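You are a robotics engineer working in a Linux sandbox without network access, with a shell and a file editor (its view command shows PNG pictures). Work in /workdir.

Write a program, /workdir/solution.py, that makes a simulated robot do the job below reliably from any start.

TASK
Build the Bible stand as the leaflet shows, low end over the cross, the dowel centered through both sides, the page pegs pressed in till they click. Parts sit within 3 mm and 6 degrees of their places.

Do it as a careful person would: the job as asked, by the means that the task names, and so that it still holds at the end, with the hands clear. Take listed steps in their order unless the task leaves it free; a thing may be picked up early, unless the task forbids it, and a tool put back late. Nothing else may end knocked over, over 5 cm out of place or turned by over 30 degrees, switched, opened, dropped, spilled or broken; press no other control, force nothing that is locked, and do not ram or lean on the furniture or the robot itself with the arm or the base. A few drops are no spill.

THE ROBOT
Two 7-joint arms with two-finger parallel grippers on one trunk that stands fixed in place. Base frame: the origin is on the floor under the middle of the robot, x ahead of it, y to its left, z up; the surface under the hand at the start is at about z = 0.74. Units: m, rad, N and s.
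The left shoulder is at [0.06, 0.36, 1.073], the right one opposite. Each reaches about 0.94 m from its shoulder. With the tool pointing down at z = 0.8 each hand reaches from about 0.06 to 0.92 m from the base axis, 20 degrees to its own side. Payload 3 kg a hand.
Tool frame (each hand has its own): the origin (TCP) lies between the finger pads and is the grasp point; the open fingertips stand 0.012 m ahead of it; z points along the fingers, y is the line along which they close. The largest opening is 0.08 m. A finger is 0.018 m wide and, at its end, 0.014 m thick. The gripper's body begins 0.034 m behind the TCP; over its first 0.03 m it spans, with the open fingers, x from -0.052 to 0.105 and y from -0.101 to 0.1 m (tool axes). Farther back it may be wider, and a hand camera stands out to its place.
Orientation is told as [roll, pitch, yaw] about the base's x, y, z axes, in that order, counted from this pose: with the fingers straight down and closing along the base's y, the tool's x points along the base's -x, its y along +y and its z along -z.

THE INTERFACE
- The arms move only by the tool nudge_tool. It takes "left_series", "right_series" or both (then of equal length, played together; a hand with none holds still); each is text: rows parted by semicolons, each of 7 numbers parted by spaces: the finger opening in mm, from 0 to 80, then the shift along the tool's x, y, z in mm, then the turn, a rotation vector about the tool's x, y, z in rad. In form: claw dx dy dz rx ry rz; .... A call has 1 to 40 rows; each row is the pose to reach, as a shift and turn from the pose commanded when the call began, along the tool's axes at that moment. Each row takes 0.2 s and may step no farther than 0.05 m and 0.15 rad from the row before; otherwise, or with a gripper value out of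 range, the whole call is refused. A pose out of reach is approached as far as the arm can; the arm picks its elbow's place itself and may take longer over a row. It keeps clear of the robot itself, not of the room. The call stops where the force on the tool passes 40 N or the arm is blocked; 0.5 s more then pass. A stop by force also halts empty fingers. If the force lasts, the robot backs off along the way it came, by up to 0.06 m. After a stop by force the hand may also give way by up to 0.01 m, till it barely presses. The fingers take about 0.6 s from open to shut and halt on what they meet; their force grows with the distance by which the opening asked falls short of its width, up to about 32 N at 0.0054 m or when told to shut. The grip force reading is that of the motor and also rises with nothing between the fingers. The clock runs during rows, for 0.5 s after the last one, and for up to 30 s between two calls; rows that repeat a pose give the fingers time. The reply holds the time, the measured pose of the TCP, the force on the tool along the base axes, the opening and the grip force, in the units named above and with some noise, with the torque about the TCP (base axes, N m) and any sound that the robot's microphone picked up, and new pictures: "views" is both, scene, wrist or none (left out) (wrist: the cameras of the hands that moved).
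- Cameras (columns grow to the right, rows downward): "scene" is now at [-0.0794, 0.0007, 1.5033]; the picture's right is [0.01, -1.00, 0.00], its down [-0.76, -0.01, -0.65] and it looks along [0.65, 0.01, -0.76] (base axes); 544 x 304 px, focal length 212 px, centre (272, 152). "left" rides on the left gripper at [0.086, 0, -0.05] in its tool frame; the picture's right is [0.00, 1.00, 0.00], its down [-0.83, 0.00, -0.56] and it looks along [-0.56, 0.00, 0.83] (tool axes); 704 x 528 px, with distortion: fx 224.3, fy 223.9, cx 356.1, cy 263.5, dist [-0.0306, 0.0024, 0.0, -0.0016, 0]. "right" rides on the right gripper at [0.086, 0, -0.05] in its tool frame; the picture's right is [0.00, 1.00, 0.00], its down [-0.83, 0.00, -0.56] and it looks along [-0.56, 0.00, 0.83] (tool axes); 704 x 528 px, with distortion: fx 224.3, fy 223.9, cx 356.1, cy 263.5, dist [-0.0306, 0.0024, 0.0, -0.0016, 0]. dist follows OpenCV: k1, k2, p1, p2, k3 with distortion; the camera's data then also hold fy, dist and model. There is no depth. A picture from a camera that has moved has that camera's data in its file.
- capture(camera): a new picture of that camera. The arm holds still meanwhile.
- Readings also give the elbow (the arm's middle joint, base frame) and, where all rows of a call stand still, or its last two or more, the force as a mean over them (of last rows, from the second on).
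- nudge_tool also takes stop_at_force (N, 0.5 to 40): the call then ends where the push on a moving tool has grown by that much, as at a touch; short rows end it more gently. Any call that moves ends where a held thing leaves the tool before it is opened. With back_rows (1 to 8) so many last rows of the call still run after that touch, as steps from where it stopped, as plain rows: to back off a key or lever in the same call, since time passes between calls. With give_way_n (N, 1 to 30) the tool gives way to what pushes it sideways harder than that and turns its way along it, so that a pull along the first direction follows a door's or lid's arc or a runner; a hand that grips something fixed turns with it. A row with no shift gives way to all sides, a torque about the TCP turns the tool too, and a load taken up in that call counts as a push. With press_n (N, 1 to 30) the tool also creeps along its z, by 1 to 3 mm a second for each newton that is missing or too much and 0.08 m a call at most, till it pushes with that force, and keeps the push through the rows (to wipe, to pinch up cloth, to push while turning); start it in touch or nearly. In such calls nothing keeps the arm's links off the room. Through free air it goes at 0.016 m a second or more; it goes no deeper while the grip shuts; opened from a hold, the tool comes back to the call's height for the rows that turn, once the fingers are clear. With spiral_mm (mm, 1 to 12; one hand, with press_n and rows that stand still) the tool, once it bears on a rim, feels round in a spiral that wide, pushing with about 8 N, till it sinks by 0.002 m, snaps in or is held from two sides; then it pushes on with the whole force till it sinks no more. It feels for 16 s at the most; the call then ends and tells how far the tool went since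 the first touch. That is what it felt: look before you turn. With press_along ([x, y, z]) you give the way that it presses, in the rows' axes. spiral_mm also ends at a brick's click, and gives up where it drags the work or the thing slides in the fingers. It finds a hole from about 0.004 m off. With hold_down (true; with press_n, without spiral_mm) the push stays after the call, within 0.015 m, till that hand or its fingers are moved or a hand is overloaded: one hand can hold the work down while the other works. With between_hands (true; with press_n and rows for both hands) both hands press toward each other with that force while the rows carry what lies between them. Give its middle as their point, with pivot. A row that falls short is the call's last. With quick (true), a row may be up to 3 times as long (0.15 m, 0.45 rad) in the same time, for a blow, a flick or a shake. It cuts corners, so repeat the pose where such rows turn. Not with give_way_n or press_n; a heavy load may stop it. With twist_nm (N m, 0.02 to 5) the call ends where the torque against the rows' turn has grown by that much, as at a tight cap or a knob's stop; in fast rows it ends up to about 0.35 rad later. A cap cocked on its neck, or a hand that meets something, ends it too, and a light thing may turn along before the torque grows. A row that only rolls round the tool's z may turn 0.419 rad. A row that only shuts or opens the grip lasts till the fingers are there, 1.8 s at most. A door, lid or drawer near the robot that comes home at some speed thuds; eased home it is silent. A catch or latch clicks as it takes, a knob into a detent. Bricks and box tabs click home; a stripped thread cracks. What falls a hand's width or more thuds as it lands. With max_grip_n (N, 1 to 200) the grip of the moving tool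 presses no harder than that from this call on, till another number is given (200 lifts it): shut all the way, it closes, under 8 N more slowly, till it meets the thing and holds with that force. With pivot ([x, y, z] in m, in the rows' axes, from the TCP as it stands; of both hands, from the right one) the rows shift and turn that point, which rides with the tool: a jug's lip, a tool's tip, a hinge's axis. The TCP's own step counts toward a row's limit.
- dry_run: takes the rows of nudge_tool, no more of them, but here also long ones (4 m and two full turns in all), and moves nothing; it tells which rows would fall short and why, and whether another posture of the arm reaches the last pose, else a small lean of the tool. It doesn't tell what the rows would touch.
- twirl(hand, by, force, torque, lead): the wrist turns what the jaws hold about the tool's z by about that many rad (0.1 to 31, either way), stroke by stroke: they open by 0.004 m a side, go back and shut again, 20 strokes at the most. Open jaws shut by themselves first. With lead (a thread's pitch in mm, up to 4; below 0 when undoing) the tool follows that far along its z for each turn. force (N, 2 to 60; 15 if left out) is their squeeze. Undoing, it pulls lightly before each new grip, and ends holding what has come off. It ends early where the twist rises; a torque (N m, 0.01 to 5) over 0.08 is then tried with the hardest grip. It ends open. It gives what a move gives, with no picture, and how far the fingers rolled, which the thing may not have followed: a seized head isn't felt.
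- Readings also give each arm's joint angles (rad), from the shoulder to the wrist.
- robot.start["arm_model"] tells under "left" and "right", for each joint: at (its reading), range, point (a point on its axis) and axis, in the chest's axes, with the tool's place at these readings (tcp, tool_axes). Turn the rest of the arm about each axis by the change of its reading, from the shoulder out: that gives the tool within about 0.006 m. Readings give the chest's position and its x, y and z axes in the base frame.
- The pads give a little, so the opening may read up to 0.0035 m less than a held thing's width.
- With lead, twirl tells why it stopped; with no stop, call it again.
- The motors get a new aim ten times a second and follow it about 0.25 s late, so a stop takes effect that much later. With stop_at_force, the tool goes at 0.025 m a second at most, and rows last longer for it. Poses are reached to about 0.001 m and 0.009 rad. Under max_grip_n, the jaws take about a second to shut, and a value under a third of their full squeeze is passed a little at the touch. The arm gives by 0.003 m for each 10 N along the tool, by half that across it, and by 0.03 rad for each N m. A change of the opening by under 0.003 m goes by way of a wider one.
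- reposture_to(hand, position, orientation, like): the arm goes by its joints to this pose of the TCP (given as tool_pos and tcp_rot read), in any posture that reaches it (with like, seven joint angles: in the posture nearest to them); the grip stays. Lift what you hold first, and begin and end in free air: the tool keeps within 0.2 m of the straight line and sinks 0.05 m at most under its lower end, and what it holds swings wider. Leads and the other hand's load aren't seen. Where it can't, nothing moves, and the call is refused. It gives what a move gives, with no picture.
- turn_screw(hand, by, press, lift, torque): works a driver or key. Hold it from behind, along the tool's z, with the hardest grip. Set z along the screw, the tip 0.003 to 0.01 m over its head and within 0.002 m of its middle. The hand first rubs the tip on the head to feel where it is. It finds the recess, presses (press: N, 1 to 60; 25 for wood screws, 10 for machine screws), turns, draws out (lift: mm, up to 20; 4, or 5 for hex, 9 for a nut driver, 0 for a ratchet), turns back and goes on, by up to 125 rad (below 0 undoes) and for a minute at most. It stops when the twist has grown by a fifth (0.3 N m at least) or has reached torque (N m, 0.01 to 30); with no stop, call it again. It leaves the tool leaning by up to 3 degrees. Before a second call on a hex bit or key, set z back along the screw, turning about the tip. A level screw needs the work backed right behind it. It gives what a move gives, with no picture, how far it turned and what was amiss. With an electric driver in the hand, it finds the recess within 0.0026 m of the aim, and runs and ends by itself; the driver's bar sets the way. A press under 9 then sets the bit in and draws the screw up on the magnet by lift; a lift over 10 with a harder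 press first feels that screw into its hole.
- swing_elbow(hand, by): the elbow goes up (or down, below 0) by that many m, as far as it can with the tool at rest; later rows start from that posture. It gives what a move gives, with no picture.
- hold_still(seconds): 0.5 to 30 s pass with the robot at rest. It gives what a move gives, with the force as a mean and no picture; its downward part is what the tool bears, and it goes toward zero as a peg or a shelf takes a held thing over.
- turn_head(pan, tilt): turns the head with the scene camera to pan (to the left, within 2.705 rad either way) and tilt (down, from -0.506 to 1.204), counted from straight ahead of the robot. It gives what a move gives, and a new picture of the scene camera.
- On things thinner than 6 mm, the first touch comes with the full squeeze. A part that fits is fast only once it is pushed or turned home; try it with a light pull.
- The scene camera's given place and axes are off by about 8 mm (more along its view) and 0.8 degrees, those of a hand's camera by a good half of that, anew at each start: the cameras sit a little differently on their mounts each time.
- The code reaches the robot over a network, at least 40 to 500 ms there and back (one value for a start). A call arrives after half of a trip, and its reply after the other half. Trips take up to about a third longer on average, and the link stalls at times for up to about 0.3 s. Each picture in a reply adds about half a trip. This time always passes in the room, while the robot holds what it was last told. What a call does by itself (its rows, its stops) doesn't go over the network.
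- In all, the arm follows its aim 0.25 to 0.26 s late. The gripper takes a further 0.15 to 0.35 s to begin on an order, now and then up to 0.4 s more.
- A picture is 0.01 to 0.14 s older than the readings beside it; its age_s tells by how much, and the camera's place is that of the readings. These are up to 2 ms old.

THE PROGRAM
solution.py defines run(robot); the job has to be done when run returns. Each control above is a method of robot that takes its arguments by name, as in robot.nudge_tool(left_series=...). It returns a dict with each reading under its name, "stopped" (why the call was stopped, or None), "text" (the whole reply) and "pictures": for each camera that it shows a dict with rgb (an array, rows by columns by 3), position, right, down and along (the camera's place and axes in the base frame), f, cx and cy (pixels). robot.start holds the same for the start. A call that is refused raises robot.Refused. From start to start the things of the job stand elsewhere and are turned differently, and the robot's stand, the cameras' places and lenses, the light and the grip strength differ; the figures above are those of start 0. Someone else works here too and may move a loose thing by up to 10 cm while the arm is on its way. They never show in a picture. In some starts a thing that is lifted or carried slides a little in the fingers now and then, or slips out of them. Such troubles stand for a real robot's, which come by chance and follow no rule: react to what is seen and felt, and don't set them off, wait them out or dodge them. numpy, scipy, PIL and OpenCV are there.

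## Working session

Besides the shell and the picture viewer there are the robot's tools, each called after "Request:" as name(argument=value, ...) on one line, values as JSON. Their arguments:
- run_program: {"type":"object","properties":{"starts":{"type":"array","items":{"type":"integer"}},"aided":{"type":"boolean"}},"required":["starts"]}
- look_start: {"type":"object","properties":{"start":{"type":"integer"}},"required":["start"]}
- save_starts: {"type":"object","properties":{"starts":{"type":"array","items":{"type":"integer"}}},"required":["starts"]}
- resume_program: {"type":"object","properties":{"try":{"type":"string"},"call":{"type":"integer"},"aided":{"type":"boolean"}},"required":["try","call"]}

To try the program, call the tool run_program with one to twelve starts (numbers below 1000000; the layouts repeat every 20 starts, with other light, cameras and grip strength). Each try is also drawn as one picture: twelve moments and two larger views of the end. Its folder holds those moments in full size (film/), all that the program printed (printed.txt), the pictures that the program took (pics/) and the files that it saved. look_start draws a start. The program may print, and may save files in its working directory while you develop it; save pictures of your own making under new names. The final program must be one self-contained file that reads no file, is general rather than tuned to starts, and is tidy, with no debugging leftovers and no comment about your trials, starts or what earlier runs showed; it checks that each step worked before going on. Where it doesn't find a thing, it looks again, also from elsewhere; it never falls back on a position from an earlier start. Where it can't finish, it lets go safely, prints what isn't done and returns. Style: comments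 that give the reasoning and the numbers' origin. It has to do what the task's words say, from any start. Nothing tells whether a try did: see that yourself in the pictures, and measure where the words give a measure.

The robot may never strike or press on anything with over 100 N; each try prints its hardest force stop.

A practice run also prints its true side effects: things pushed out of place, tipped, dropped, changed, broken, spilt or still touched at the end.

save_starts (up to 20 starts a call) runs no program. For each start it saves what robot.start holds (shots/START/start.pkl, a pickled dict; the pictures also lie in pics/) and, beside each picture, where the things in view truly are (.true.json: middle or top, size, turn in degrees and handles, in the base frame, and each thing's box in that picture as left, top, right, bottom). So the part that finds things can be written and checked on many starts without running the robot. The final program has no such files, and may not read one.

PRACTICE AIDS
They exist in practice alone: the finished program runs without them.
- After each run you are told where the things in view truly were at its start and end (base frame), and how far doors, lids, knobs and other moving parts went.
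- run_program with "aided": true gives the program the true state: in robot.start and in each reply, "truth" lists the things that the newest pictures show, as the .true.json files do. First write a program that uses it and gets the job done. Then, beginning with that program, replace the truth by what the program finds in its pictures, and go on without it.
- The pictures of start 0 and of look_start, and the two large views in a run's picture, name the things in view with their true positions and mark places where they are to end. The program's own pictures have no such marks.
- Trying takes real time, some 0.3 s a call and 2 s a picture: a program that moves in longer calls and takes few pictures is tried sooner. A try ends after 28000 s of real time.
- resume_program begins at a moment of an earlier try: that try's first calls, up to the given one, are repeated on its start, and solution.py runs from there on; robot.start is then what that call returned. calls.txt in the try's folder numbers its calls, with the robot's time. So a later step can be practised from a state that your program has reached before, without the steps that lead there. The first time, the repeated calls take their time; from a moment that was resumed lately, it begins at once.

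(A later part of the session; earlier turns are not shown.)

```bash
cd /workdir; cat src/c_vision* src/d_volume*
```

```text
# --------------------------------------------------------------------------
# Seeing: the known shapes are fitted to the edges in the pictures.
# --------------------------------------------------------------------------

class View:
    """A picture, the pose of its camera, and what of the hands is in its way."""

    def __init__(self, picture, nominal, mount, blockers):
        self.nominal, self.eye, self.blockers = nominal, nominal @ mount, blockers
        self.focal = np.array([picture["f"], picture.get("fy", picture["f"])])
        self.centre = np.array([picture["cx"], picture["cy"]]) - 0.5     # given from the corner of a pixel
        self.dist = np.array(picture.get("dist", np.zeros(5)), float)
        self.rgb = np.ascontiguousarray(picture["rgb"], np.uint8)
        self.image = cv2.GaussianBlur(self.rgb.astype(np.float32), (0, 0), 0.6)

    def pixels(self, points):
        """Pixels of points in the camera's frame, by OpenCV's lens model."""
        depth = np.maximum(points[..., 2], 1e-3)
        x, y = np.clip(points[..., 0] / depth, -2.2, 2.2), np.clip(points[..., 1] / depth, -2.2, 2.2)
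        k1, k2, p1, p2, k3 = self.dist
        r2 = x * x + y * y
        g = 1 + r2 * (k1 + r2 * (k2 + r2 * k3))
        return np.stack([x * g + 2 * p1 * x * y + p2 * (r2 + 2 * x * x),
                         y * g + p1 * (r2 + 2 * y * y) + 2 * p2 * x * y], -1) * self.focal + self.centre

    def project(self, points):
        return self.pixels(apply(inv(self.eye), points))

    def rays(self, uv):
        """Directions in the camera's frame."""
        flat = (np.asarray(uv, float).reshape(-1, 1, 2) - self.centre) / self.focal
        flat = cv2.undistortPointsIter(flat, np.eye(3), self.dist, None, None, (cv2.TERM_CRITERIA_COUNT, 10, 0))[:, 0]
        return unit(np.c_[flat, np.ones(len(flat))])

    def depths(self, blocks, step):
        """How far each pixel sees before one of the blocks, 2 m at most; worked out in squares of `step` pixels."""
        rows, columns = self.rgb.shape[:2]
        uv = np.stack(np.meshgrid(np.arange(step / 2, columns, step), np.arange(step / 2, rows, step)), -1)
        rays = self.rays(uv)
        shares = free_share(self.eye[:3, 3], apply(self.eye, 2 * rays / rays[:, 2:]), blocks)
        return cv2.resize(2 * shares.reshape(uv.shape[:2]).astype(np.float32), (columns, rows), interpolation=cv2.INTER_NEAREST)

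    def free(self):
        """The pixels that no hand covers, with 8 pixels to spare."""
        return cv2.erode(self.depths(self.blockers, 8), np.ones((17, 17))) == 2

    def inside(self, uv, margin=5):
        rows, columns = self.image.shape[:2]
        return ((uv > margin) & (uv < [columns - margin, rows - margin])).all(-1)

    def edge_strength(self, uv, normal, reach):
        """Colour change per pixel along each normal, in half pixels from -reach to reach, and the brightness."""
        steps = np.arange(-2 * reach - 1, 2 * reach + 2) * 0.5
        along = normal[:, ::-1] * [1, -1]
        colour = 0
        for t in (-1.2, 0, 1.2):
            at = ((uv + t * along)[:, None] + steps[:, None] * normal[:, None]).astype(np.float32)
            colour += cv2.remap(self.image, at, None, cv2.INTER_CUBIC, borderMode=cv2.BORDER_REPLICATE) / 3
        return np.linalg.norm(colour[:, 2:] - colour[:, :-2], axis=2), colour[:, 1:-1].mean(2)


class Sight:
    """One shape in one view. `place(x)` is its pose, and `eye(x)` the camera's, for the unknowns x."""

    def __init__(self, view, shape, place, blockers=(), eye=None):
        self.view, self.shape, self.place = view, shape, place
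        self.eye = eye or (lambda x: view.eye)
        self.blockers = np.concatenate([view.blockers, np.reshape(blockers, (-1, 6, 4))])

    def measure(self, x, reach):
        """For the visible edge samples: how they move with x, and the edges found within `reach` pixels."""
        T, eye = self.place(x), self.eye(x)
        point, tangent, label = self.shape.edges(apply(inv(T), eye[:3, 3]))
        to_camera = inv(eye) @ T
        seen = apply(to_camera, point)
        uv = self.view.pixels(seen)
        along = self.view.pixels(apply(to_camera, point + MM * tangent)) - uv
        # Nearer than 4 cm, the 0.3 mm that a shape may be off come to 2 pixels.
        keep = self.view.inside(uv) & (np.linalg.norm(along, axis=1) > 0.2) & (np.linalg.norm(seen, axis=1) > 0.04)
        keep[keep] = ~hidden(eye[:3, 3], apply(T, point[keep]), self.blockers, slack=-0.7 * MM)
        self.uv, self.label, point = uv[keep], label[keep], point[keep]
        self.point = point
        self.normal = unit(along[keep])[:, ::-1] * [1, -1]
        if not keep.any():
            return np.zeros((0, len(x))), np.zeros((0, 4 * reach + 1)), np.zeros((0, 4 * reach + 1))
        moved = [self.view.pixels(apply(inv(self.eye(x + d)) @ self.place(x + d), point)) for d in 1e-5 * np.eye(len(x))]
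        rates = ((np.array(moved) - self.uv) * self.normal).sum(2).T / 1e-5
        return (rates, *self.view.edge_strength(self.uv, self.normal, reach))


def find_peaks(strength, brightness):
    """Place (pixels from the middle) and quality (0 to 1) of each peak of the edge strength."""
    left, mid, right = strength[:, :-2], strength[:, 1:-1], strength[:, 2:]
    fine = 0.5 * (left - right) / np.minimum(left - 2 * mid + right, -1e-6)
    place = (np.arange(mid.shape[1]) - mid.shape[1] // 2 + np.clip(fine, -0.5, 0.5)) * 0.5
    # Grain and wood figure give about 1.5 levels a pixel, more where it is bright.
    floor = 2.5 + 0.03 * brightness[:, 1:-1]
    return place, np.where((mid > left) & (mid >= right), mid ** 2 / (mid ** 2 + floor ** 2), 0)


class Fit:
    """Finds the unknowns x that lay the sights' edges on the pictures' edges.

    `spread` is the standard deviation of x known beforehand. A random search over
    that range picks the right edges, then least squares gives a fraction of a pixel.
    `support` is the share of the visible edge length that was found.
    """

    def __init__(self, sights, spread, search=True):
        self.sights, self.spread = sights, np.array(spread, float)
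        self.x = np.zeros(len(self.spread))
        self.support, self.count, self.error = 0.0, 0, self.spread
        if not self.measure(2):
            return
        if search:
            self.search()
        for width in (1.5, 0.8, 0.6):
            if self.measure(4):
                self.refine(width)

    def measure(self, reach):
        self.rates, strength, brightness = map(np.concatenate, zip(*(s.measure(self.x, reach) for s in self.sights)))
        self.count = len(self.rates)
        if self.count >= 8:
            self.place, self.quality = find_peaks(strength, brightness)
        return self.count >= 8

    def search(self):
        reach = int(np.clip(2.5 * np.percentile(np.linalg.norm(self.rates * self.spread, axis=1), 97) + 2, 4, 40))
        self.measure(reach)
        random = np.random.default_rng(0)
        loose = inv(self.rates.T @ self.rates / self.count + np.diag(0.05 / self.spread ** 2))
        # Some 350 samples will do, if the few that tell a thing no other tells (a rail's ends) are among them.
        worth = 3 + ((self.rates @ loose) * self.rates).sum(1)
        some = random.random(self.count) < 350 * worth / worth.sum()
        rates, quality = self.rates[some], np.pad(self.quality[some], ((0, 0), (6, 6)))
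        row, middle = np.arange(len(rates)), quality.shape[1] // 2
        # Later rounds try near the best guesses, in steps shaped by what moves the edges.
        step = np.linalg.cholesky(inv(rates.T @ rates / len(rates) + np.diag(4 / self.spread ** 2)))
        guesses = random.normal(size=(4000, len(self.x))) * self.spread
        for width in (max(reach / 8, 1.5), max(reach / 14, 1.1), 1.0, 0.7):
            blur = np.exp(-0.5 * (np.arange(-15, 16) * 0.5 / width) ** 2)
            table = np.minimum(cv2.filter2D(quality, -1, blur[None], borderType=cv2.BORDER_CONSTANT), 1)
            index = np.clip(np.rint(2 * guesses @ rates.T).astype(int) + middle, 0, 2 * middle)
            score = table[row, index].mean(1) - 0.004 * ((guesses / self.spread) ** 2).sum(1)
            best = guesses[np.argsort(-score)[:60]]
            near = np.repeat(best, 40, 0)
            guesses = np.r_[best, near + 0.8 * width * random.normal(size=near.shape) @ step.T]
        self.x = self.x + best[0]

    def refine(self, width):
        row, step = np.arange(self.count), np.zeros(len(self.x))
        for _ in range(6):
            miss = self.place - (self.rates @ step)[:, None]
            weight = self.quality * np.exp(-0.5 * (miss / width) ** 2)
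            pick = weight.argmax(1)
            self.miss, self.weight = miss[row, pick], weight[row, pick]
            # Neighbouring samples err together, so each counts as if good to 1 pixel only.
            normal = (self.rates.T * self.weight) @ self.rates + np.diag(1 / self.spread ** 2)
            pull = self.rates.T @ (self.weight * self.miss) - (self.x + step) / self.spread ** 2
            step = step + np.linalg.solve(normal, pull)
        self.x = self.x + step
        self.covariance = np.linalg.inv(normal)
        self.error = np.sqrt(np.diag(self.covariance))
        self.support = self.weight.mean()


def calibrate(views):
    """How a hand's camera sits on its mount, from points matched between its pictures.

    The two rays to one point must meet. The views are turned far against each other,
    which tells all six numbers of the mount to about 0.2 mm and 0.5 mrad.
    """
    sift = cv2.SIFT_create(contrastThreshold=0.015, enable_precise_upscale=True)
    features = []
    for view in views:
        points, marks = sift.detectAndCompute(cv2.cvtColor(view.rgb, cv2.COLOR_RGB2GRAY), view.free().astype(np.uint8))
        features.append((view.rays(cv2.KeyPoint_convert(points)), marks) if len(points) > 1 else None)
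    pairs = [(i, j, features[i][0][a.queryIdx], features[j][0][a.trainIdx])
             for i in range(len(views)) for j in range(i) if features[i] and features[j]
             for a, b in cv2.BFMatcher().knnMatch(features[i][1], features[j][1], k=2) if a.distance < 0.75 * b.distance]
    if len(pairs) < 50:
        raise Trouble("the pictures have too little in common to check the camera")
    first, second, ray1, ray2 = map(np.array, zip(*pairs))
    nominal = np.array([view.nominal for view in views])

    def misses(x, keep):
        eyes = nominal @ twist(x)
        a, b = eyes[first[keep]], eyes[second[keep]]
        u, v = np.einsum("nij,nj->ni", a[:, :3, :3], ray1[keep]), np.einsum("nij,nj->ni", b[:, :3, :3], ray2[keep])
        across_u, across_v = np.cross(a[:, :3, 3] - b[:, :3, 3], u), np.cross(a[:, :3, 3] - b[:, :3, 3], v)
        return views[0].focal[0] * (u * across_v).sum(1) / np.sqrt((across_u ** 2 + across_v ** 2).sum(1))

    x = np.zeros(6)
    for pixels in (10, 3, 1.2):
        keep = np.abs(misses(x, slice(None))) < pixels
        x = least_squares(misses, x, loss="cauchy", f_scale=pixels / 3, x_scale=0.01, args=(keep,)).x
    return twist(x)


# --------------------------------------------------------------------------
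# Finding: the pictures vote on what each cell of space over the table is made of.
# --------------------------------------------------------------------------

# Mean and deviation of log(red / green), log(blue / green) and log(green), less the table's.
# Measured against the table like this, they hold in any light and for any camera.
COLOURS = {"table": ((0.01, 0.0, -0.15), (0.06, 0.07, 0.75)),
           "pale": ((0.40, -0.28, 0.2), (0.08, 0.12, 0.45)),
           "red": ((0.86, -0.43, -0.85), (0.16, 0.25, 0.8)),
           "dark": ((0.54, -0.22, -0.72), (0.11, 0.20, 0.45)),
           "brass": ((0.36, -1.0, -0.3), (0.14, 0.40, 0.7))}
MATERIALS = {PLINTH: "dark", SIDE: "red", LEDGE: "dark", RAIL: "pale", DOWEL: "pale", PEG: "brass"}


class Volume:
    CELL = 3 * MM
    CORNER = np.array([0.21, -0.60, TABLE + CELL / 2])
    SIZE = (200, 360, 88)

    def __init__(self, views, known):
        nx, ny, nz = self.SIZE
        self.ground = self.CORNER + self.CELL * np.stack(np.meshgrid(range(nx), range(ny), 0, indexing="ij"), -1)[:, :, 0]
        votes, full = np.zeros((nz, nx, ny, 8), np.uint8), 255 // len(views)
        for view in views:
            camera = np.array([[view.focal[0], 0, view.centre[0]], [0, view.focal[1], view.centre[1]], [0, 0, 1]])
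            plain = cv2.initUndistortRectifyMap(camera, view.dist, None, camera, view.rgb.shape[1::-1], cv2.CV_32FC1)
            maps, depths = (cv2.remap(image, *plain, cv2.INTER_NEAREST) for image in (self.classify(view, full), view.depths(known, 4)))
            to_image = camera @ inv(view.eye)[:3]
            for k in range(nz):
                # Columns of a layer run along y, rows along x.
                H = np.c_[to_image[:, [1, 0]] * self.CELL, to_image @ np.r_[self.CORNER + k * self.CELL * Z, 1]]
                layer, limit = (cv2.warpPerspective(image, H, (ny, nx), flags=cv2.WARP_INVERSE_MAP) for image in (maps, depths))
                # A picture has no say about what lies behind the parts already known.
                depth = H[2, 0] * np.arange(ny) + H[2, 1] * np.arange(nx)[:, None] + H[2, 2]
                cv2.add(votes[k], layer, votes[k], ((depth > 0.03) & (depth < limit)).astype(np.uint8))
        votes = np.ascontiguousarray(votes.transpose(3, 1, 2, 0))
        seen = np.maximum(votes[6], np.float32(3.3 * full))     # fewer than four pictures prove little
        green = votes[0] / seen
        # The floor has the colours of wood, so only what is over the table counts.
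        top = cv2.morphologyEx((green[..., 0] > 0.4).astype(np.uint8), cv2.MORPH_OPEN, np.ones((5, 5)))
        table = cv2.rectangle(0 * top, cv2.boundingRect(top), 1, cv2.FILLED)
        self.edges = (votes[7] / seen).astype(np.float16)
        # A cell through which a camera sees the table is empty, so that vote counts double.
        shares = [np.clip(votes[i] / seen - 2 * green, -0.3, 1).astype(np.float16) for i in range(1, 6)]
        # Other things are columns of other colours that reach down to the table.
        filled = np.cumsum(np.where(shares.pop() > 0.6, 1, -1), 2, dtype=np.int16)
        heights = (filled.argmax(2) + 1) * (filled.max(2) > 0) * cv2.erode(table, np.ones((21, 21)), borderValue=0)
        self.heights = cv2.morphologyEx(heights.astype(np.uint8), cv2.MORPH_OPEN, np.ones((3, 3)))
        # The leaflet shows the parts in their colours, so the search keeps out of tall things and what is behind them.
        tall = np.maximum.accumulate((self.heights * self.CELL > 0.06) & (self.ground[..., 0] > 0.5)).astype(np.uint8)
        tall = cv2.morphologyEx(tall, cv2.MORPH_CLOSE, np.ones((1, 61)))
        open_to = cv2.dilate(table, np.ones((9, 9))) > tall
        open_to[[0, -1]], open_to[:, [0, -1]] = False, False
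        self.safe = cv2.erode(np.uint8(open_to), np.ones((41, 41)), borderValue=0) > 0
        self.votes = {name: share * open_to[..., None] for name, share in zip([*COLOURS][1:], shares)}

    def clutter(self):
        """Points on the skin of the other things."""
        level, inner = np.arange(self.SIZE[2]), cv2.erode(self.heights, np.ones((3, 3)))
        skin = (level < self.heights[..., None]) & (level >= inner[..., None].astype(int) - 1)
        skin[1::2], skin[:, 1::2] = False, False
        return self.points(skin)

    def spots(self):
        """Points on the table, 3 cm apart and 6 cm from its edges and the leaflet."""
        return self.ground[::10, ::10][self.safe[::10, ::10]]

    def classify(self, view, full):
        """For each pixel, up to `full` points for each colour, for none of them, for counting at all, and for an edge."""
        free, log = view.free(), np.log(view.image + 1)
        colour = np.dstack([log[..., 0] - log[..., 1], log[..., 2] - log[..., 1], log[..., 1]])
        uv = view.project(self.ground[::2, ::2].reshape(-1, 3))
        column, row = uv[view.inside(uv)].astype(int).T
        ground = colour[row, column][free[row, column]]
        # Warm or cold light trades red for blue; the table's excess of green, about 0.27, stays.
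        ground = ground[np.abs(ground[:, 0] + ground[:, 1] + 0.29) < 0.12]
        maps = np.zeros(free.shape + (8,), np.uint8)
        if len(ground) > 50:
            colour -= np.median(ground, 0).astype(np.float32)
            likeness = np.dstack([np.exp(-0.25 * (((colour - np.float32(mean)) / np.float32(deviation)) ** 2).sum(2) ** 1.5)
                                  for mean, deviation in COLOURS.values()])
            change = np.sqrt(sum(cv2.Sobel(view.image, -1, *axis, scale=1 / 8) ** 2 for axis in ((0, 1), (1, 0))).sum(2))
            edges = change ** 2 / (change ** 2 + (5 + 0.06 * view.image.mean(2)) ** 2)
            maps[:] = np.rint(full * np.dstack([likeness, likeness.max(2) < 0.05, free, edges])) * free[..., None]
        return maps

    def cells(self, points):
        index = np.rint((points - self.CORNER) / self.CELL).astype(np.intp)
        return np.ravel_multi_index(tuple(np.moveaxis(index, -1, 0)), self.SIZE, mode="clip")

    def points(self, mask):
        return self.CORNER + self.CELL * np.argwhere(mask)

    def tally(self, shape, poses):
        """For each pose: the shape's material inside it and just outside, the edges, and its height over the table."""
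        votes, means = self.votes[MATERIALS[shape]], []
        for points, cells, below in zip(shape.probes, (votes, votes, self.edges), (-1.5, 0, 0)):
            points = points @ poses[:, :3, :3].transpose(0, 2, 1) + poses[:, None, :3, 3]
            means.append(np.where(points[..., 2] < TABLE - 2 * MM, below, cells.ravel()[self.cells(points)]).mean(1, dtype=np.float32))
        return *means, points[..., 2].min(1) - TABLE

    def score(self, shape, poses):
        inside, outside, edges, height = self.tally(shape, poses)
        return 1.3 * inside - 0.6 * np.maximum(outside, 0) + edges - 3 * np.clip(height - 25 * MM, 0, 0.1)

    def explain(self, part):
        """Takes the votes away in and around a part that has been found."""
        corners = part.points()
        low, high = np.clip((np.array([corners.min(0), corners.max(0)]) - self.CORNER) / self.CELL + [[-3], [4]], 0, self.SIZE).astype(int)
        points = self.points(np.ones(high - low)) + low * self.CELL
        near = self.cells(points[distances(points, part.blocks()) < 5 * MM])
        for votes in self.votes.values():
            votes.ravel()[near] = 0

    def search(self, shape, random, wrong, leaning):
        """The likeliest places of a shape, best first: random guesses, of which the best climb uphill.

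        Unless `leaning`, it stands or lies square to the table, which leaves far less to try.
        """
        votes, inside, count = self.votes[MATERIALS[shape]], shape.probes[0], 30000
        seeds, middle = self.points(votes > max(0.3, 0.5 * votes.max())), inside.mean(0)
        if not len(seeds):
            return []
        angles = random.uniform(-np.pi, np.pi, (count, 3)) * [1, 0.2, 1]
        if not leaning:
            angles[:, 1:] = random.integers(4, size=(count, 2)) * [shape is PEG, shape is not PLINTH] * np.pi / 2
        poses = np.tile(np.eye(4), (count, 1, 1))
        poses[:, :3, :3] = Rotation.from_euler("ZYX", angles).as_matrix() @ turn(Y, np.pi / 2 * shape.turned)[:3, :3]
        poses[:, :3, 3] = random.choice(seeds, count) - np.einsum("nij,nj->ni", poses[:, :3, :3], random.choice(inside, count))
        poses = poses[np.argsort(-np.concatenate([self.score(shape, some) for some in np.split(poses, 10)]))[:3000]]
        # No more than 4 from each 3 cm cube go on, lest one place take all the turns.
        cubes = (poses @ np.r_[middle, 1] // 0.03) @ [1, 100, 10000, 0]
        poses = poses[np.tril(cubes == cubes[:, None]).sum(1) <= 4][:120]
        count = len(poses)
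        for step in np.repeat([12, 6, 3, 1.5], 4) * MM:
            moves = random.normal(size=(2, count, 25, 3)) * (random.random((2, count, 25, 3)) < 0.4) * step
            moves[:, :, 0] = 0
            shifts, turns = moves[0], moves[1] / shape.levers if leaning else moves[1] * Z / shape.levers.max()
            turns = Rotation.from_rotvec(turns.reshape(-1, 3)).as_matrix().reshape(count, 25, 3, 3)
            children, axes = np.repeat(poses[:, None], 25, 1), poses[:, None, :3, :3]
            children[..., :3, :3] = axes @ turns if leaning else turns @ axes
            children[..., :3, 3] += (axes @ (middle + shifts)[..., None])[..., 0] - children[..., :3, :3] @ middle
            scores = self.score(shape, children.reshape(-1, 4, 4)).reshape(count, 25)
            poses = children[np.arange(count), scores.argmax(1)]
        found = []
        for T in poses[np.argsort(-scores.max(1))]:
            if all(np.linalg.norm(apply(T, middle) - apply(other, middle)) > 15 * MM for other in found + wrong):
                found.append(T)
        return found
```

```bash
cd /workdir; cat src/e_arms* src/f_world*
```

```text
# --------------------------------------------------------------------------
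# Moving an arm.
# --------------------------------------------------------------------------

def hand_pose(position, yaw=0.0, pitch=0.0, roll=0.0):
    return pose(position, Rotation.from_euler("xyz", [roll, pitch, yaw]).as_matrix()) @ DOWN


def hand_angles(tool):
    """Yaw, pitch and roll."""
    R = tool @ DOWN
    return np.array([heading(R[:, 0]), -np.arcsin(np.clip(R[2, 0], -1, 1)), np.arctan2(R[2, 1], R[2, 2])])


def eye_pose(position, yaw, elevation):
    """The tool's pose that puts its camera at this position, looking so far below the horizon."""
    axes = hand_pose((0, 0, 0), yaw, elevation - LENS_ELEVATION)
    return shift(*(position - apply(axes, LENS[:3, 3]))) @ axes


def raised(T, height):
    return shift(z=max(0.0, height - T[2, 3])) @ T


def aloft(tool):
    """The pose, raised till the hand clears the stand, which is 148 mm tall."""
    return shift(z=max(0.0, TABLE + 0.175 - hand(tool, 80).points()[:, 2].min())) @ tool


def path(stops, pace):
    """Rows on straight lines through the stops, with one more at each, lest the arm cut the corner.

    The yaw is swept as a number, so the wrist never winds up.
    """
    poses = []
    for start, goal in zip(stops, stops[1:]):
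        if poses and np.allclose(start, goal):
            continue
        a, b = np.r_[start[:3, 3], hand_angles(start)], np.r_[goal[:3, 3], hand_angles(goal)]
        count = int(max(np.linalg.norm(b[:3] - a[:3]) / pace, np.abs(b[3:] - a[3:]).sum() / 0.13)) + 1
        poses += [hand_pose(row[:3], *row[3:]) for row in np.linspace(a, b, count + 1)[1:]] + [goal]
    return poses


class Arm:
    """Moves are worked out from the measured pose, so errors do not add up."""

    def __init__(self, robot, name):
        self.robot, self.name = robot, name
        self.sign = 1 if name == "left" else -1
        self.other, self.opening, self.clicked = None, 80.0, False
        self.mount, self.offsets = np.eye(4), []
        self.part, self.grip = None, None       # what it holds, and the pose of that in the tool's frame
        self.read(robot.start)

    def read(self, reply):
        self.tool = hand_pose(reply[self.name + "_tool_pos"], *reply[self.name + "_tcp_rot"][::-1])
        self.width, self.force = reply[self.name + "_gripper_width"] / MM, reply[self.name + "_wrist_force"]
        if self.part and self.width < 2:
            part, self.part = self.part, None
            raise Trouble(f"the {part.shape.name} slipped out of the fingers")
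        if self.part:
            self.part.pose = self.tool @ self.grip

    def series(self, poses):
        rows = [untwist(inv(self.tool) @ T) / [MM, MM, MM, 1, 1, 1] for T in poses]
        return {self.name + "_series": "; ".join(f"{self.opening:.1f} " + " ".join(f"{v:.4f}" for v in row) for row in rows)}

    def play(self, poses, **options):
        """Runs one row for each pose; returns why it stopped early, or None."""
        for first in range(0, len(poses), 40):
            reply = self.robot.nudge_tool(**self.series(poses[first:first + 40]), views="none", **options)
            self.clicked |= any(sound in reply["text"] for sound in ("snap", "click"))
            self.read(reply)
            if reply["stopped"]:
                return reply["stopped"]
        return None

    def strain(self, tool, lean=65):
        """A cost for how awkward a pose is. Near the table the hand may lean 65 degrees before the arm's links come too low."""
        yaw, pitch, _ = hand_angles(tool) / DEG
        slant = np.arccos(np.clip(-tool[2, 2], -1, 1)) / DEG
        if not -175 < self.sign * yaw < 95 or abs(pitch) > 65 or slant > lean:     # the yaw's limits are the last joint's
            return np.inf
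        return abs(self.sign * yaw + 20) / 60 + (slant / 45) ** 2 + 15 * max(0, -self.sign * tool[1, 3])

    def reaches(self, *goals):
        """Whether the arm could travel to the first goal, and go on to the others."""
        poses = path([self.tool, aloft(self.tool), aloft(goals[0]), *goals], 45 * MM)
        return "fall short" not in self.robot.dry_run(**self.series(poses[::-1][::1 + len(poses) // 40][::-1]))["text"]

    def move(self, *goals, pace=45 * MM, exact=True):
        """Through free air; the last pose is repeated till the arm, which lags by 0.25 s, is at rest.

        Rows count from the commanded pose, which lies off the measured one after a push; hence the second go.
        """
        for _ in range(2):
            poses, goals = path([self.tool, *goals], pace), goals[-1:]
            stopped = self.play(poses + poses[-1:])
            if stopped:
                raise Trouble(f"the {self.name} arm was stopped: {stopped}")
            distance, angle = apart(self.tool, goals[0])
            if not exact or distance < 6 * MM and angle < 4 * DEG:
                return
        raise Trouble(f"the {self.name} arm does not reach where it should")

    def travel(self, goal, exact=True):
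        """Up, across and down."""
        self.move(aloft(self.tool), aloft(goal), goal, exact=exact)

    def settle(self, goal, tip=(0, 0, 0), way=Z, tolerance=0.35 * MM):
        """Brings a point that rides with the tool onto the line through its goal along `way`.

        The arm answers in steps of about 1 mm and 9 mrad, so this corrects by a share of
        the measured error till that is small, and leaves the turn alone once it is within a step.
        It does not go on against something that it feels.
        """
        for attempt in range(14):
            miss = apply(goal, tip) - apply(self.tool, tip)
            angles = untwist(inv(self.tool) @ goal)[3:]
            angles[np.abs(angles) < (0.005 if attempt < 8 else 0.009)] = 0
            along = miss @ way
            if unit(miss) @ self.force < -2.5:
                return
            if not angles.any() and abs(along) < 1.2 * MM and np.linalg.norm(miss - along * way) < tolerance * (1 + attempt / 10):
                return
            share = 1.0 if np.linalg.norm(miss) > 2 * MM else 0.6
            aim = shift(*share * miss) @ self.tool @ shift(*tip) @ twist(np.r_[0, 0, 0, 0.8 * angles]) @ inv(shift(*tip))
            if self.play(path([self.tool, aim], 8 * MM), stop_at_force=12):
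                raise Trouble(f"the {self.name} hand met something while lining up")

    def slide(self, vector, pace, force, **options):
        """A straight move that ends at a touch; returns whether it did.

        A stop takes 0.25 s, and the arm pushes 3 N harder for each mm it goes on,
        so where a touch is likely the pace (m a row) should be about 1 mm.
        """
        count = int(np.linalg.norm(vector) / pace) + 1
        poses = [shift(*vector * min(1, k / count)) @ self.tool for k in range(1, count + 3)]
        return self.play(poses, stop_at_force=force, **options) is not None

    def fingers(self, opening):
        self.opening = min(opening, 80)
        self.play([self.tool] * 4)

    def hold(self, part, grip):
        self.part, self.grip = part, grip
        part.pose = self.tool @ grip

    def release(self, gap=10):
        self.part = None
        self.fingers(self.width + gap)

    def back_off(self, distance=0.035):
        self.move(self.tool @ shift(z=-distance), pace=8 * MM, exact=False)

    def blocks(self):
        return hand(self.tool, self.width).blocks()

    def remount(self, mount, views):
        self.mount = mount
        for view in views:
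            view.eye = view.nominal @ mount

    def capture(self):
        """A picture's camera data are steadier than the readings, but lie beside them by a fixed offset."""
        picture = self.robot.capture(camera=self.name)["pictures"][self.name]
        axes = Rotation.from_matrix(np.c_[picture["right"], picture["down"], picture["along"]]).as_matrix()
        self.offsets.append(picture["position"] - apply(self.tool, LENS[:3, 3]))
        nominal = pose(picture["position"] - np.mean(self.offsets, 0), axes)
        own = np.delete(self.blocks(), CAMERA_BOXES, 0)
        return View(picture, nominal, self.mount, np.concatenate([own, self.other.blocks()]))


# --------------------------------------------------------------------------
# What is known of the table.
# --------------------------------------------------------------------------

PLINTH_TOP = TABLE + 22 * MM
FOUND = 0.45            # edge support: a part in its true place gives 0.5 to 0.9, a wrong place under 0.4
KIT = {PLINTH: 1, SIDE: 2, RAIL: 3, DOWEL: 1, LEDGE: 1, PEG: 2}
FLIPS = {PLINTH: [Z], RAIL: [X], LEDGE: [X], PEG: [X]}


class Seat:
    """Where a part belongs, in mm from the middle of the plinth's top."""

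    def __init__(self, name, shape, position, axes=np.eye(4)):
        self.name, self.shape, self.pose = name, shape, shift(*np.array(position) * MM) @ axes


def bar_top(shape, x):
    return slope_top(x) - NOTCH_DEPTH - LAP + shape.height


ACROSS = turn(Z, -90 * DEG)
# In the leaflet's order. The rails go in from the lowest up, so that the hand never reaches down beside one.
# The hands hold the dowel along its x axis, which leans 12 degrees to keep them off the leaflet.
SEATS = ([Seat("right side", SIDE, (0, -SLOT_Y, 0)), Seat("left side", SIDE, (0, SLOT_Y, 0)),
          Seat("dowel", DOWEL, HOLE, turn(Y, 78 * DEG) @ turn(X, -90 * DEG))] +
         [Seat(f"{name} rail", RAIL, (x, 0, bar_top(RAIL, x)), ACROSS) for name, x in zip(("low", "middle", "top"), NOTCHES[1:])] +
         [Seat("ledge", LEDGE, (NOTCHES[0], 0, bar_top(LEDGE, NOTCHES[0])), ACROSS)] +
         [Seat(f"{name} peg", PEG, (NOTCHES[0], y, bar_top(LEDGE, NOTCHES[0]))) for name, y in (("right", -PEG_Y), ("left", PEG_Y))])


def spread(x=0.0, y=0.0, z=0.0, rx=0.0, ry=0.0, rz=0.0):
    """Standard deviations, given in mm and degrees."""
    return np.maximum(np.r_[x * MM, y * MM, z * MM, rx * DEG, ry * DEG, rz * DEG], 1e-6)


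def level(T):
    """The pose with its tilt taken out."""
    return shift(*T[:3, 3]) @ turn(Z, heading(T[:3, 0]))


def squeeze(room, want):
    """A cost that grows with the square of the missing room, so that scant room gets shared out evenly."""
    return 2 * max(0, want - room) ** 2 / want if room > -0.5 else np.inf


class World:
    def __init__(self):
        self.parts = []
        self.clutter, self.spots = np.zeros((0, 3)), []

    @property
    def plinth(self):
        return next((part for part in self.parts if part.shape is PLINTH), None)

    def mounted(self, shape=None):
        return [part for part in self.parts if part.seat and shape in (None, part.shape)]

    def loose(self, shape):
        return [part for part in self.parts if part.shape is shape and not part.seat]

    def missing(self, shape):
        return KIT[shape] - sum(part.shape is shape for part in self.parts)

    def stand(self):
        return [self.plinth] + self.mounted()

    def empty_seats(self):
        return [seat for seat in SEATS if all(part.seat is not seat for part in self.parts)]

    def place_of(self, seat):
        """A seat's pose in the room. Once both sides stand, the rest goes by them."""
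        frame, sides = self.plinth.pose, self.mounted(SIDE)
        if len(sides) == 2 and seat.shape is not SIDE:
            right, left = (side.pose[:3, 3] for side in sorted(sides, key=lambda side: side.seat.pose[1, 3]))
            frame = shift(*(left + right) / 2) @ turn(Z, heading(left - right) - 90 * DEG)
        return frame @ seat.pose

    def sits(self, part, seat):
        """The task allows 3 mm and 6 degrees, less what the cameras may be off. A peg that has not clicked is 4 mm too high."""
        place, middle = self.place_of(seat), shift(*part.shape.middle)
        distance, angle = apart(part.twin(place) @ middle, place @ middle)
        return part.shape is seat.shape and distance < 2.3 * MM and angle < 5 * DEG

    def offset(self, part, seat):
        """Where a part is, in mm along the axes of a seat."""
        return apply(inv(self.place_of(seat)), part.pose[:3, 3]) / MM

    def engaged(self, part, seat):
        """Whether a part is so far in its seat that it stays there when let go."""
        if part.shape is not DOWEL:
            return np.linalg.norm(self.offset(part, seat)) < 9.2
        hole = apply(inv(part.pose) @ self.place_of(seat), -SLOT_Y * MM * Z) / MM
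        return np.linalg.norm(hole[:2]) < 3 and abs(hole[2]) < 85

    # ---- Following parts that are known

    def blocks(self, without):
        """Edges within 2 mm of the table are lost in its shadows, so it counts as that much higher."""
        table = block(-2000, 2000, -2000, 2000, 0, TABLE / MM + 2)
        return np.concatenate([part.blocks() for part in self.parts if part is not without] + [[table]])

    def fit(self, group, views, frame, deviations, search=True):
        """Fits parts as one rigid body; the deviations are along the axes of `frame`. Nothing is moved yet."""
        sights = []
        for part in group:
            others, inside = self.blocks(part), inv(frame) @ part.pose
            sights += [Sight(view, part.shape, lambda x, inside=inside: frame @ twist(x) @ inside, others) for view in views]
        fit = Fit(sights, deviations, search)
        fit.motion = frame @ twist(fit.x) @ inv(frame)
        return fit

    def locate(self, group, views, frame, *ranges):
        """Moves the parts to the best fit. A wider range counts only if it fits clearly better, by 6 samples at least."""
        best = None
        for deviations in ranges:
            fit = self.fit(group, views, frame, deviations)
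            if best is None or fit.support > best.support + max(0.025, 6 / (fit.count + 1)):
                best = fit
        if best.support < FOUND:
            raise Trouble(f"the {group[0].shape.name} is not where it was")
        for part in group:
            part.pose = best.motion @ part.pose
        return best

    def camera_error(self, views, parts, far):
        """The change of camera, common to the views, that fits them to the parts; about `far` mm at most."""
        sights = [Sight(view, part.shape, lambda x, T=part.pose: T, self.blocks(part), lambda x, T=view.eye: T @ twist(x))
                  for view in views for part in parts]
        return twist(Fit(sights, far * spread(1, 1, 1, 0.15, 0.15, 0.15), search=False).x)

    def see_resting(self, part, views):
        """A thing at rest keeps its height and tilt, and one picture would tell those badly."""
        frame = shift(*part.middle())
        self.locate([part], views, frame, spread(1.5, 1.5, 0.2, 0.1, 0.1, 0.7), spread(6, 6, 0.2, 0.1, 0.1, 3))

    def see_held(self, arm, views, *more):
        """Between the pads a part can slide and turn in their plane, and hardly otherwise."""
        ranges = [spread(far, 0.3, far, 0.3, 0.8 * far, 0.3) for far in (1.5, 5, 14)]
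        self.locate([arm.part], views, arm.tool, *ranges, *more)
        arm.grip = inv(arm.tool) @ arm.part.pose

    def see_stand(self, views):
        """Finds the stand, then sets each camera right by it, so that what is measured next is measured against it."""
        self.locate(self.stand(), views, self.plinth.pose, spread(1, 1, rz=0.4), spread(6, 6, rz=2.5))
        for view in views:
            view.eye = view.eye @ self.camera_error([view], self.stand(), 0.3)
        # Each side has 0.5 mm of play in its slot.
        for side in self.mounted(SIDE):
            side.pose = self.fit([side], views, side.pose, spread(0.3, 0.2), search=False).motion @ side.pose

    # ---- Finding parts

    def refit(self, part, views, far, along=0):
        """Fits a part in all six ways, by about `far` mm at its ends and `along` mm lengthwise; returns the support."""
        inside = part.shape.probes[0]
        if part.shape is PLINTH:
            part.pose = level(shift(z=PLINTH_TOP - part.pose[2, 3]) @ part.pose)
            deviations = far * spread(1, 1, rz=0.6)
        else:
            deviations = far * MM / np.r_[1, 1, 1, part.shape.levers]
            deviations[inside.var(0).argmax()] += along * MM
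        fit = self.fit([part], views, part.pose @ shift(*inside.mean(0)), deviations, search=far > 1)
        part.pose = fit.motion @ part.pose
        return fit.support

    def examine(self, shape, guess, volume, views):
        """The part that lies near a guess, or None."""
        part = Part(shape, guess)
        support = self.refit(part, views, 2.5)
        if support < 0.7 * FOUND:
            return None
        # Colours hardly tell a part from itself moved lengthwise, turned about or upside down; its edges do.
        middle = shift(*shape.middle)
        flips = [np.eye(4)] + [middle @ turn(axis, np.pi) @ inv(middle) for axis in FLIPS.get(shape, [])]
        for other in [Part(shape, part.pose @ flip) for flip in flips]:
            better = self.refit(other, views, 1.5, 0.06 * np.ptp(shape.points, axis=0).max() / MM)
            if better > support:
                support, part = better, other
        inside, outside, _, height = volume.tally(shape, part.pose[None])
        # The top of a rail would pass for the dowel, but for the wood beside it.
        if support > FOUND and inside > 0.33 and height > -3 * MM and (shape is not DOWEL or outside < 0.3 * inside):
            return part
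        return None

    def discover(self, shape, volume, views, random, leaning):
        """Adds what it finds of the missing parts of this shape, looking in their seats first."""
        wrong = []
        for attempt in range(3):
            if not self.missing(shape):
                return
            if attempt:
                guesses = volume.search(shape, random, wrong, leaning)[:5]
            else:
                guesses = [self.place_of(seat) for seat in SEATS if seat.shape is shape and self.plinth]
            for guess in guesses:
                if self.missing(shape) and volume.tally(shape, guess[None])[0] > 0.3:
                    part = self.examine(shape, guess, volume, views)
                    if part:
                        self.parts.append(part)
                        volume.explain(part)
                    elif attempt:
                        wrong.append(guess)

    def review(self, views):
        """Forgets all but those parts of the stand that are still to be seen in their places."""
        if not self.plinth:
            self.parts = []
            return
        self.parts = self.stand()
        motion = self.fit(self.parts, views, self.plinth.pose, spread(6, 6, rz=3)).motion
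        for part in self.parts:
            part.pose = motion @ part.pose
        self.parts = [part for part in self.parts if self.refit(part, views, 1.5, 2) > FOUND]

    def find_all(self, views):
        """Searches the table for the parts that are missing."""
        random = np.random.default_rng(len(views))
        for attempt in range(2):
            volume = Volume(views, self.blocks(None)[:-1])
            if not attempt:
                self.clutter, self.spots = volume.clutter(), volume.spots()
            for part in self.parts:
                volume.explain(part)
            for leaning, shape in product((False, True)[:attempt + 1], KIT):
                self.discover(shape, volume, views, random, leaning)
            if not any(map(self.missing, KIT)):
                return

    def assign_seats(self):
        for part in self.parts:
            part.seat = None
        for seat, part in product(SEATS if self.plinth else [], self.parts):
            if self.sits(part, seat):
                part.seat = seat

    # ---- Room

    def crowding(self, body, want, without=()):
        """The cost of a body's having less than `want` mm of room."""
        if body.points()[:, 2].min() < TABLE - 0.5 * MM:
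            return np.inf
        cost = sum(squeeze(body.gap(part) / MM, want) for part in self.parts if part not in without)
        # The clutter is known to a few cells only, and rather too large.
        room = clearance(apply(inv(body.pose), self.clutter[np.linalg.norm(self.clutter - body.middle(), axis=1) < 0.2]), body.shape.blocks)
        return cost + max(0, want - 4 - room / MM)
```

```bash
cd /workdir; cat src/g_plan*
```

```text
# --------------------------------------------------------------------------
# Choosing how to hold a part. Costs are counted like mm of missing room.
# --------------------------------------------------------------------------

BACK = 0.03             # the fingers come in along the tool's z from this far
HALF_WAY = -46.0        # with the dowel's middle here, the hand at its tail is 3 mm from the side


class Grasp:
    """`held` is the tool's pose in the part's frame; `width` and `gap` are the mm between the pads and how much wider they open.

    `lean` tips the hand against the part; the closing fingers then tip the part too.
    """

    def __init__(self, cost, held, width, gap, lean=np.eye(4)):
        self.cost, self.held, self.tool = cost, held, lean @ held
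        self.width, self.opening = width, width + gap


def both_ways(*angles):
    return [0] + [sign * angle for angle in angles for sign in (-1, 1)]


def by_edge(x, z, pitch, flip=0):
    """Across the thickness of a board."""
    return hand_pose((x * MM, 0, z * MM), pitch=pitch * DEG) @ turn(Z, flip * np.pi)


def by_width(x, z, width, thickness, rolls):
    """Grasps for a board that lies flat or nearly so: across `width`, the fingertips 1 mm short of its underside."""
    for face, flip, pitch, roll in product((-90, 90), (0, 1), both_ways(15, 30), rolls):
        sin, cos = abs(np.sin(roll * DEG)), np.cos(roll * DEG)
        depth = max(thickness / 2 - 1, (width * sin - thickness * cos) / 2 + 2) * MM - FINGER * abs(np.sin(pitch * DEG))
        held = (shift(x * MM, 0, z * MM) @ turn(X, (face + roll) * DEG) @ hand_pose(-depth * Z, flip * np.pi, pitch * DEG) @
                shift(z=-FINGERTIP))
        for gap in (16, 8):
            yield abs(pitch) / 4 + abs(roll) / 3, held, width * cos + thickness * sin, gap


def side_grasps():
    # On a tooth of the sloped edge: best square to the slope and over the centre of weight, at x = 8.
    for x, depth, pitch, gap in product((8, 39, -38), (19, 9), (-31, -15, 0, -45), (9, 6)):
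        yield Grasp(abs(x - 8) / 12 + (19 - depth) / 4 + abs(pitch + 31) / 8, by_edge(x, slope_top(x) - depth, pitch), 9, gap)
    # A side that leans on something may have any edge on top.
    edges = [(67, 20, 90), (67, 60, 90), (67, 100, 90), (-67, 18, -90), (-30, -5, 180), (30, -5, 180), (39, 95, -31), (-38, 49, -31)]
    for (x, z, pitch), extra, flip in product(edges, both_ways(25), (0, 1)):
        yield Grasp(8 + abs(extra) / 10, by_edge(x, z, pitch + extra, flip), 9, 12)
    # Only the low end fits between the fingers: one pad on the shoulder, one on the tip of the first tooth.
    for cost, *rest in by_width(-66, 21, 42, 9, both_ways(15)):
        yield Grasp(8 + cost, *rest)


def bar_grasps(bar):
    # 8 mm off the middle the hand's rear box and its camera both pass the sides.
    foot = shift(z=-bar.height * MM)
    for x, depth, pitch, roll, gap in product((-8, -30, 30, -85, 85), (4, 1, -2), both_ways(15, 30), both_ways(5, 10, 15), (22, 16, 10, 6)):
        cost = abs(x + 8) / 15 + (4 - depth) / 2 + abs(pitch) / 6 + abs(roll) / 3 + abs(gap - 10) / 8
        yield Grasp(cost, by_edge(x, -depth, pitch), bar.thickness, gap, foot @ turn(X, roll * DEG) @ inv(foot))
    # Upside down or flat, it is held off its middle, which is left for the other hand, and clear of the notches.
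    for x in (-45, 45, -85, 85, -20, 20):
        yield Grasp(12, by_edge(x, 4 - bar.height, 180), bar.thickness, 10)
        for cost, *rest in by_width(x, -bar.height / 2, bar.height, bar.thickness, both_ways(15, 30, 45)) if x < 0 else []:
            yield Grasp(4 + abs(x) / 30 + cost, *rest)


def dowel_grasps():
    # The fingertips stay 0.7 mm short of its underside, which keeps them off its rest and off the table.
    for reach, tilt, gap in product((80, 45, 0, -45, -80), both_ways(10, 20, 30), (12, 7)):
        tips = shift(4.3 * MM - FINGER * abs(np.sin(tilt * DEG))) @ hand_pose(-reach * MM * Z, pitch=(tilt - 90) * DEG)
        yield Grasp((80 - reach) / 20 + abs(tilt) / 2, tips @ shift(z=-FINGERTIP), 10, gap)


def peg_grasps():
    for tilt, height, gap in product(both_ways(15, 30), (16, 20), (16, 8)):
        yield Grasp(abs(tilt) / 4 + (height - 16) / 2, hand_pose(height * MM * Z, pitch=tilt * DEG) @ shift(z=-GROOVE), 11.5, gap)
    # A lying peg is held in the pads' corners: the hand then leans as far one way at the table as the other way at the ledge.
    for (tilt, height), gap in product(((-45, 14), (-36, 13), (-54, 16), (-90, 21)), (16, 8)):
        held = hand_pose((5 * MM, 0, height * MM), pitch=tilt * DEG) @ shift(FINGER, 0, -FINGERTIP)
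        yield Grasp(12 + abs(tilt + 45) / 6, held, 11.5, gap)


GRASPS = {SIDE: [*side_grasps()], RAIL: [*bar_grasps(RAIL)], LEDGE: [*bar_grasps(LEDGE)], DOWEL: [*dowel_grasps()], PEG: [*peg_grasps()]}


def cheapest(options, costs):
    """The least total of what costs(*option) yields, and that option. The sums grow only while they may still win."""
    options = list(options)
    heap = [(0.0, i, costs(*option)) for i, option in enumerate(options)]
    while heap:
        total, i, rest = heapq.heappop(heap)
        more = next(rest, None)
        if more is None:
            return total, options[i]
        if more < np.inf:
            heapq.heappush(heap, (total + more, i, rest))
    return np.inf, None


def way_in(tool):
    """Over a grasp, before it, and at it."""
    return [shift(z=0.06) @ tool @ shift(z=-BACK), tool @ shift(z=-BACK), tool]


class Plan:
    """Ways to bring a part to one seat. With `ask`, the robot is asked whether its arms reach the poses."""

    def __init__(self, world, seat):
        self.world, self.seat, self.known = world, seat, {}

    def landing(self, arm, part, held, width, ask=False):
        """The cost of setting a part in when it is held like this, and the symmetry to turn it by."""
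        world, place, dowel = self.world, self.world.place_of(self.seat), self.seat.shape is DOWEL

        def costs(symmetry):
            if dowel:
                way = [place @ shift(z=y * MM) @ held for y in (HALF_WAY, -90, -130, -170)]
            else:
                way = [shift(z=height) @ place @ symmetry @ held for height in (0, 0.025)]
            yield arm.strain(way[0]) + (np.inf if dowel and arm.sign > 0 else 0)
            for tool in way + [way[0] @ shift(z=-BACK)]:
                yield world.crowding(hand(tool, width + 10), 3, [part])
            yield 0 if not ask or arm.reaches(*way[::-1]) else np.inf

        return cheapest(zip(part.shape.symmetries[:1 if dowel else None]), costs)

    def remembered(self, method, arm, part, grasp):
        key = method, arm, part, grasp.held.tobytes()
            self.known[key] = method(arm, part, grasp.held, grasp.width)[0]

    def meeting(self, giver, part, held, tool, ask):
        """Where the part is to be for a change of hands: each wrist on its own side, both hands leaning alike."""
        taker, tools = giver.other, np.array([held, tool])
        wrists = apply(held, -0.2 * Z) - apply(tool, -0.2 * Z)
        # Its z runs from the right wrist to the left one and its x down.
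        pair = frame_of(tools[:, :3, 3].mean(0), giver.sign * wrists, tools[:, :3, 2].sum(0) + 0.01 * held[:3, 1])
        centre = np.maximum(self.world.plinth.pose[:3, 3] - 0.11 * X, [0.42, -1, 0])

        def costs(T):
            yield giver.strain(T @ held, 100) + taker.strain(T @ tool, 100) + 20 * (apply(T, pair[:3, 3])[2] - TABLE)
            for body in (Part(part.shape, T), hand(T @ held, 60), hand(T @ tool, 30), hand(T @ tool @ shift(z=-0.09), 30)):
                yield self.world.crowding(body, 30, [part])
            yield 0 if not ask or giver.reaches(T @ held) and taker.reaches(T @ tool @ shift(z=-0.09), T @ tool) else np.inf

        places = [frame_of([*centre[:2], TABLE + height], apply(turn(Z, yaw * DEG), Y), apply(turn(Y, pitch * DEG), -Z)) @ inv(pair)
                  for height, yaw, pitch in product((0.17, 0.23, 0.29), both_ways(25, 50), both_ways(25))]
        return cheapest(zip(places), costs)

    def handover(self, giver, part, held, width, ask=False):
        """The cost of having the other hand take the part and set it in; its grasp, and the symmetry that goes with it."""
        def costs(grasp, symmetry):
            yield grasp.cost
            yield self.remembered(self.landing, giver.other, part, grasp)
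            for back in (0, 0.02, 0.05):
                tool = symmetry @ grasp.held @ shift(z=-back)
                room = min(hand(held, width + 10).gap(hand(tool, grasp.opening)),
                           hand(held @ shift(z=-back), width + 10).gap(hand(symmetry @ grasp.held, grasp.opening))) / MM
                yield np.inf if room < 5 or part.gap(hand(part.pose @ tool, grasp.opening)) < 1.5 * MM else max(0, 15 - room) / 3
            yield self.meeting(giver, part, held, symmetry @ grasp.held, ask)[0]

        grasps = [grasp for grasp in GRASPS[part.shape] if np.allclose(grasp.tool, grasp.held) and grasp.opening > grasp.width + 8]
        return cheapest(product(grasps if part.shape is not PEG else [], part.shape.symmetries), costs)

    def pick(self, parts, arms):
        """The part, arm and grasp to begin with, and which of the part's twin poses the grasp refers to."""
        world = self.world

        def costs(part, arm, grasp, place):
            # The nearer a part lies to the stand, the more it is in the way, and the harder to get at later.
            yield grasp.cost + 400 * np.linalg.norm((part.middle() - world.plinth.middle())[:2])
            way = way_in(place @ grasp.tool)
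            yield arm.strain(way[-1])
            yield 2.5 * squeeze(part.gap(hand(way[-1], grasp.opening)) / MM, 4)
            for tool, weight in zip(way[::-1], (2.5, 0.5, 0.5)):
                yield weight * world.crowding(hand(tool, grasp.opening), 4, [part])
            landing = self.remembered(self.landing, arm, part, grasp)
            yield min(landing, 20)
            if landing > 20:
                # A change of hands, or failing that, a change of place on the table.
                yield min(self.remembered(self.handover, arm, part, grasp), landing - 20, 60)
            yield 0 if arm.reaches(*way) else np.inf

        options = [(part, arm, grasp, place) for part in parts for place in part.twins() for arm in arms for grasp in GRASPS[part.shape]]
        option = cheapest(options, costs)[1]
        if option is None:
            raise Trouble(f"there is no room to take a {self.seat.shape.name}")
        return option
```

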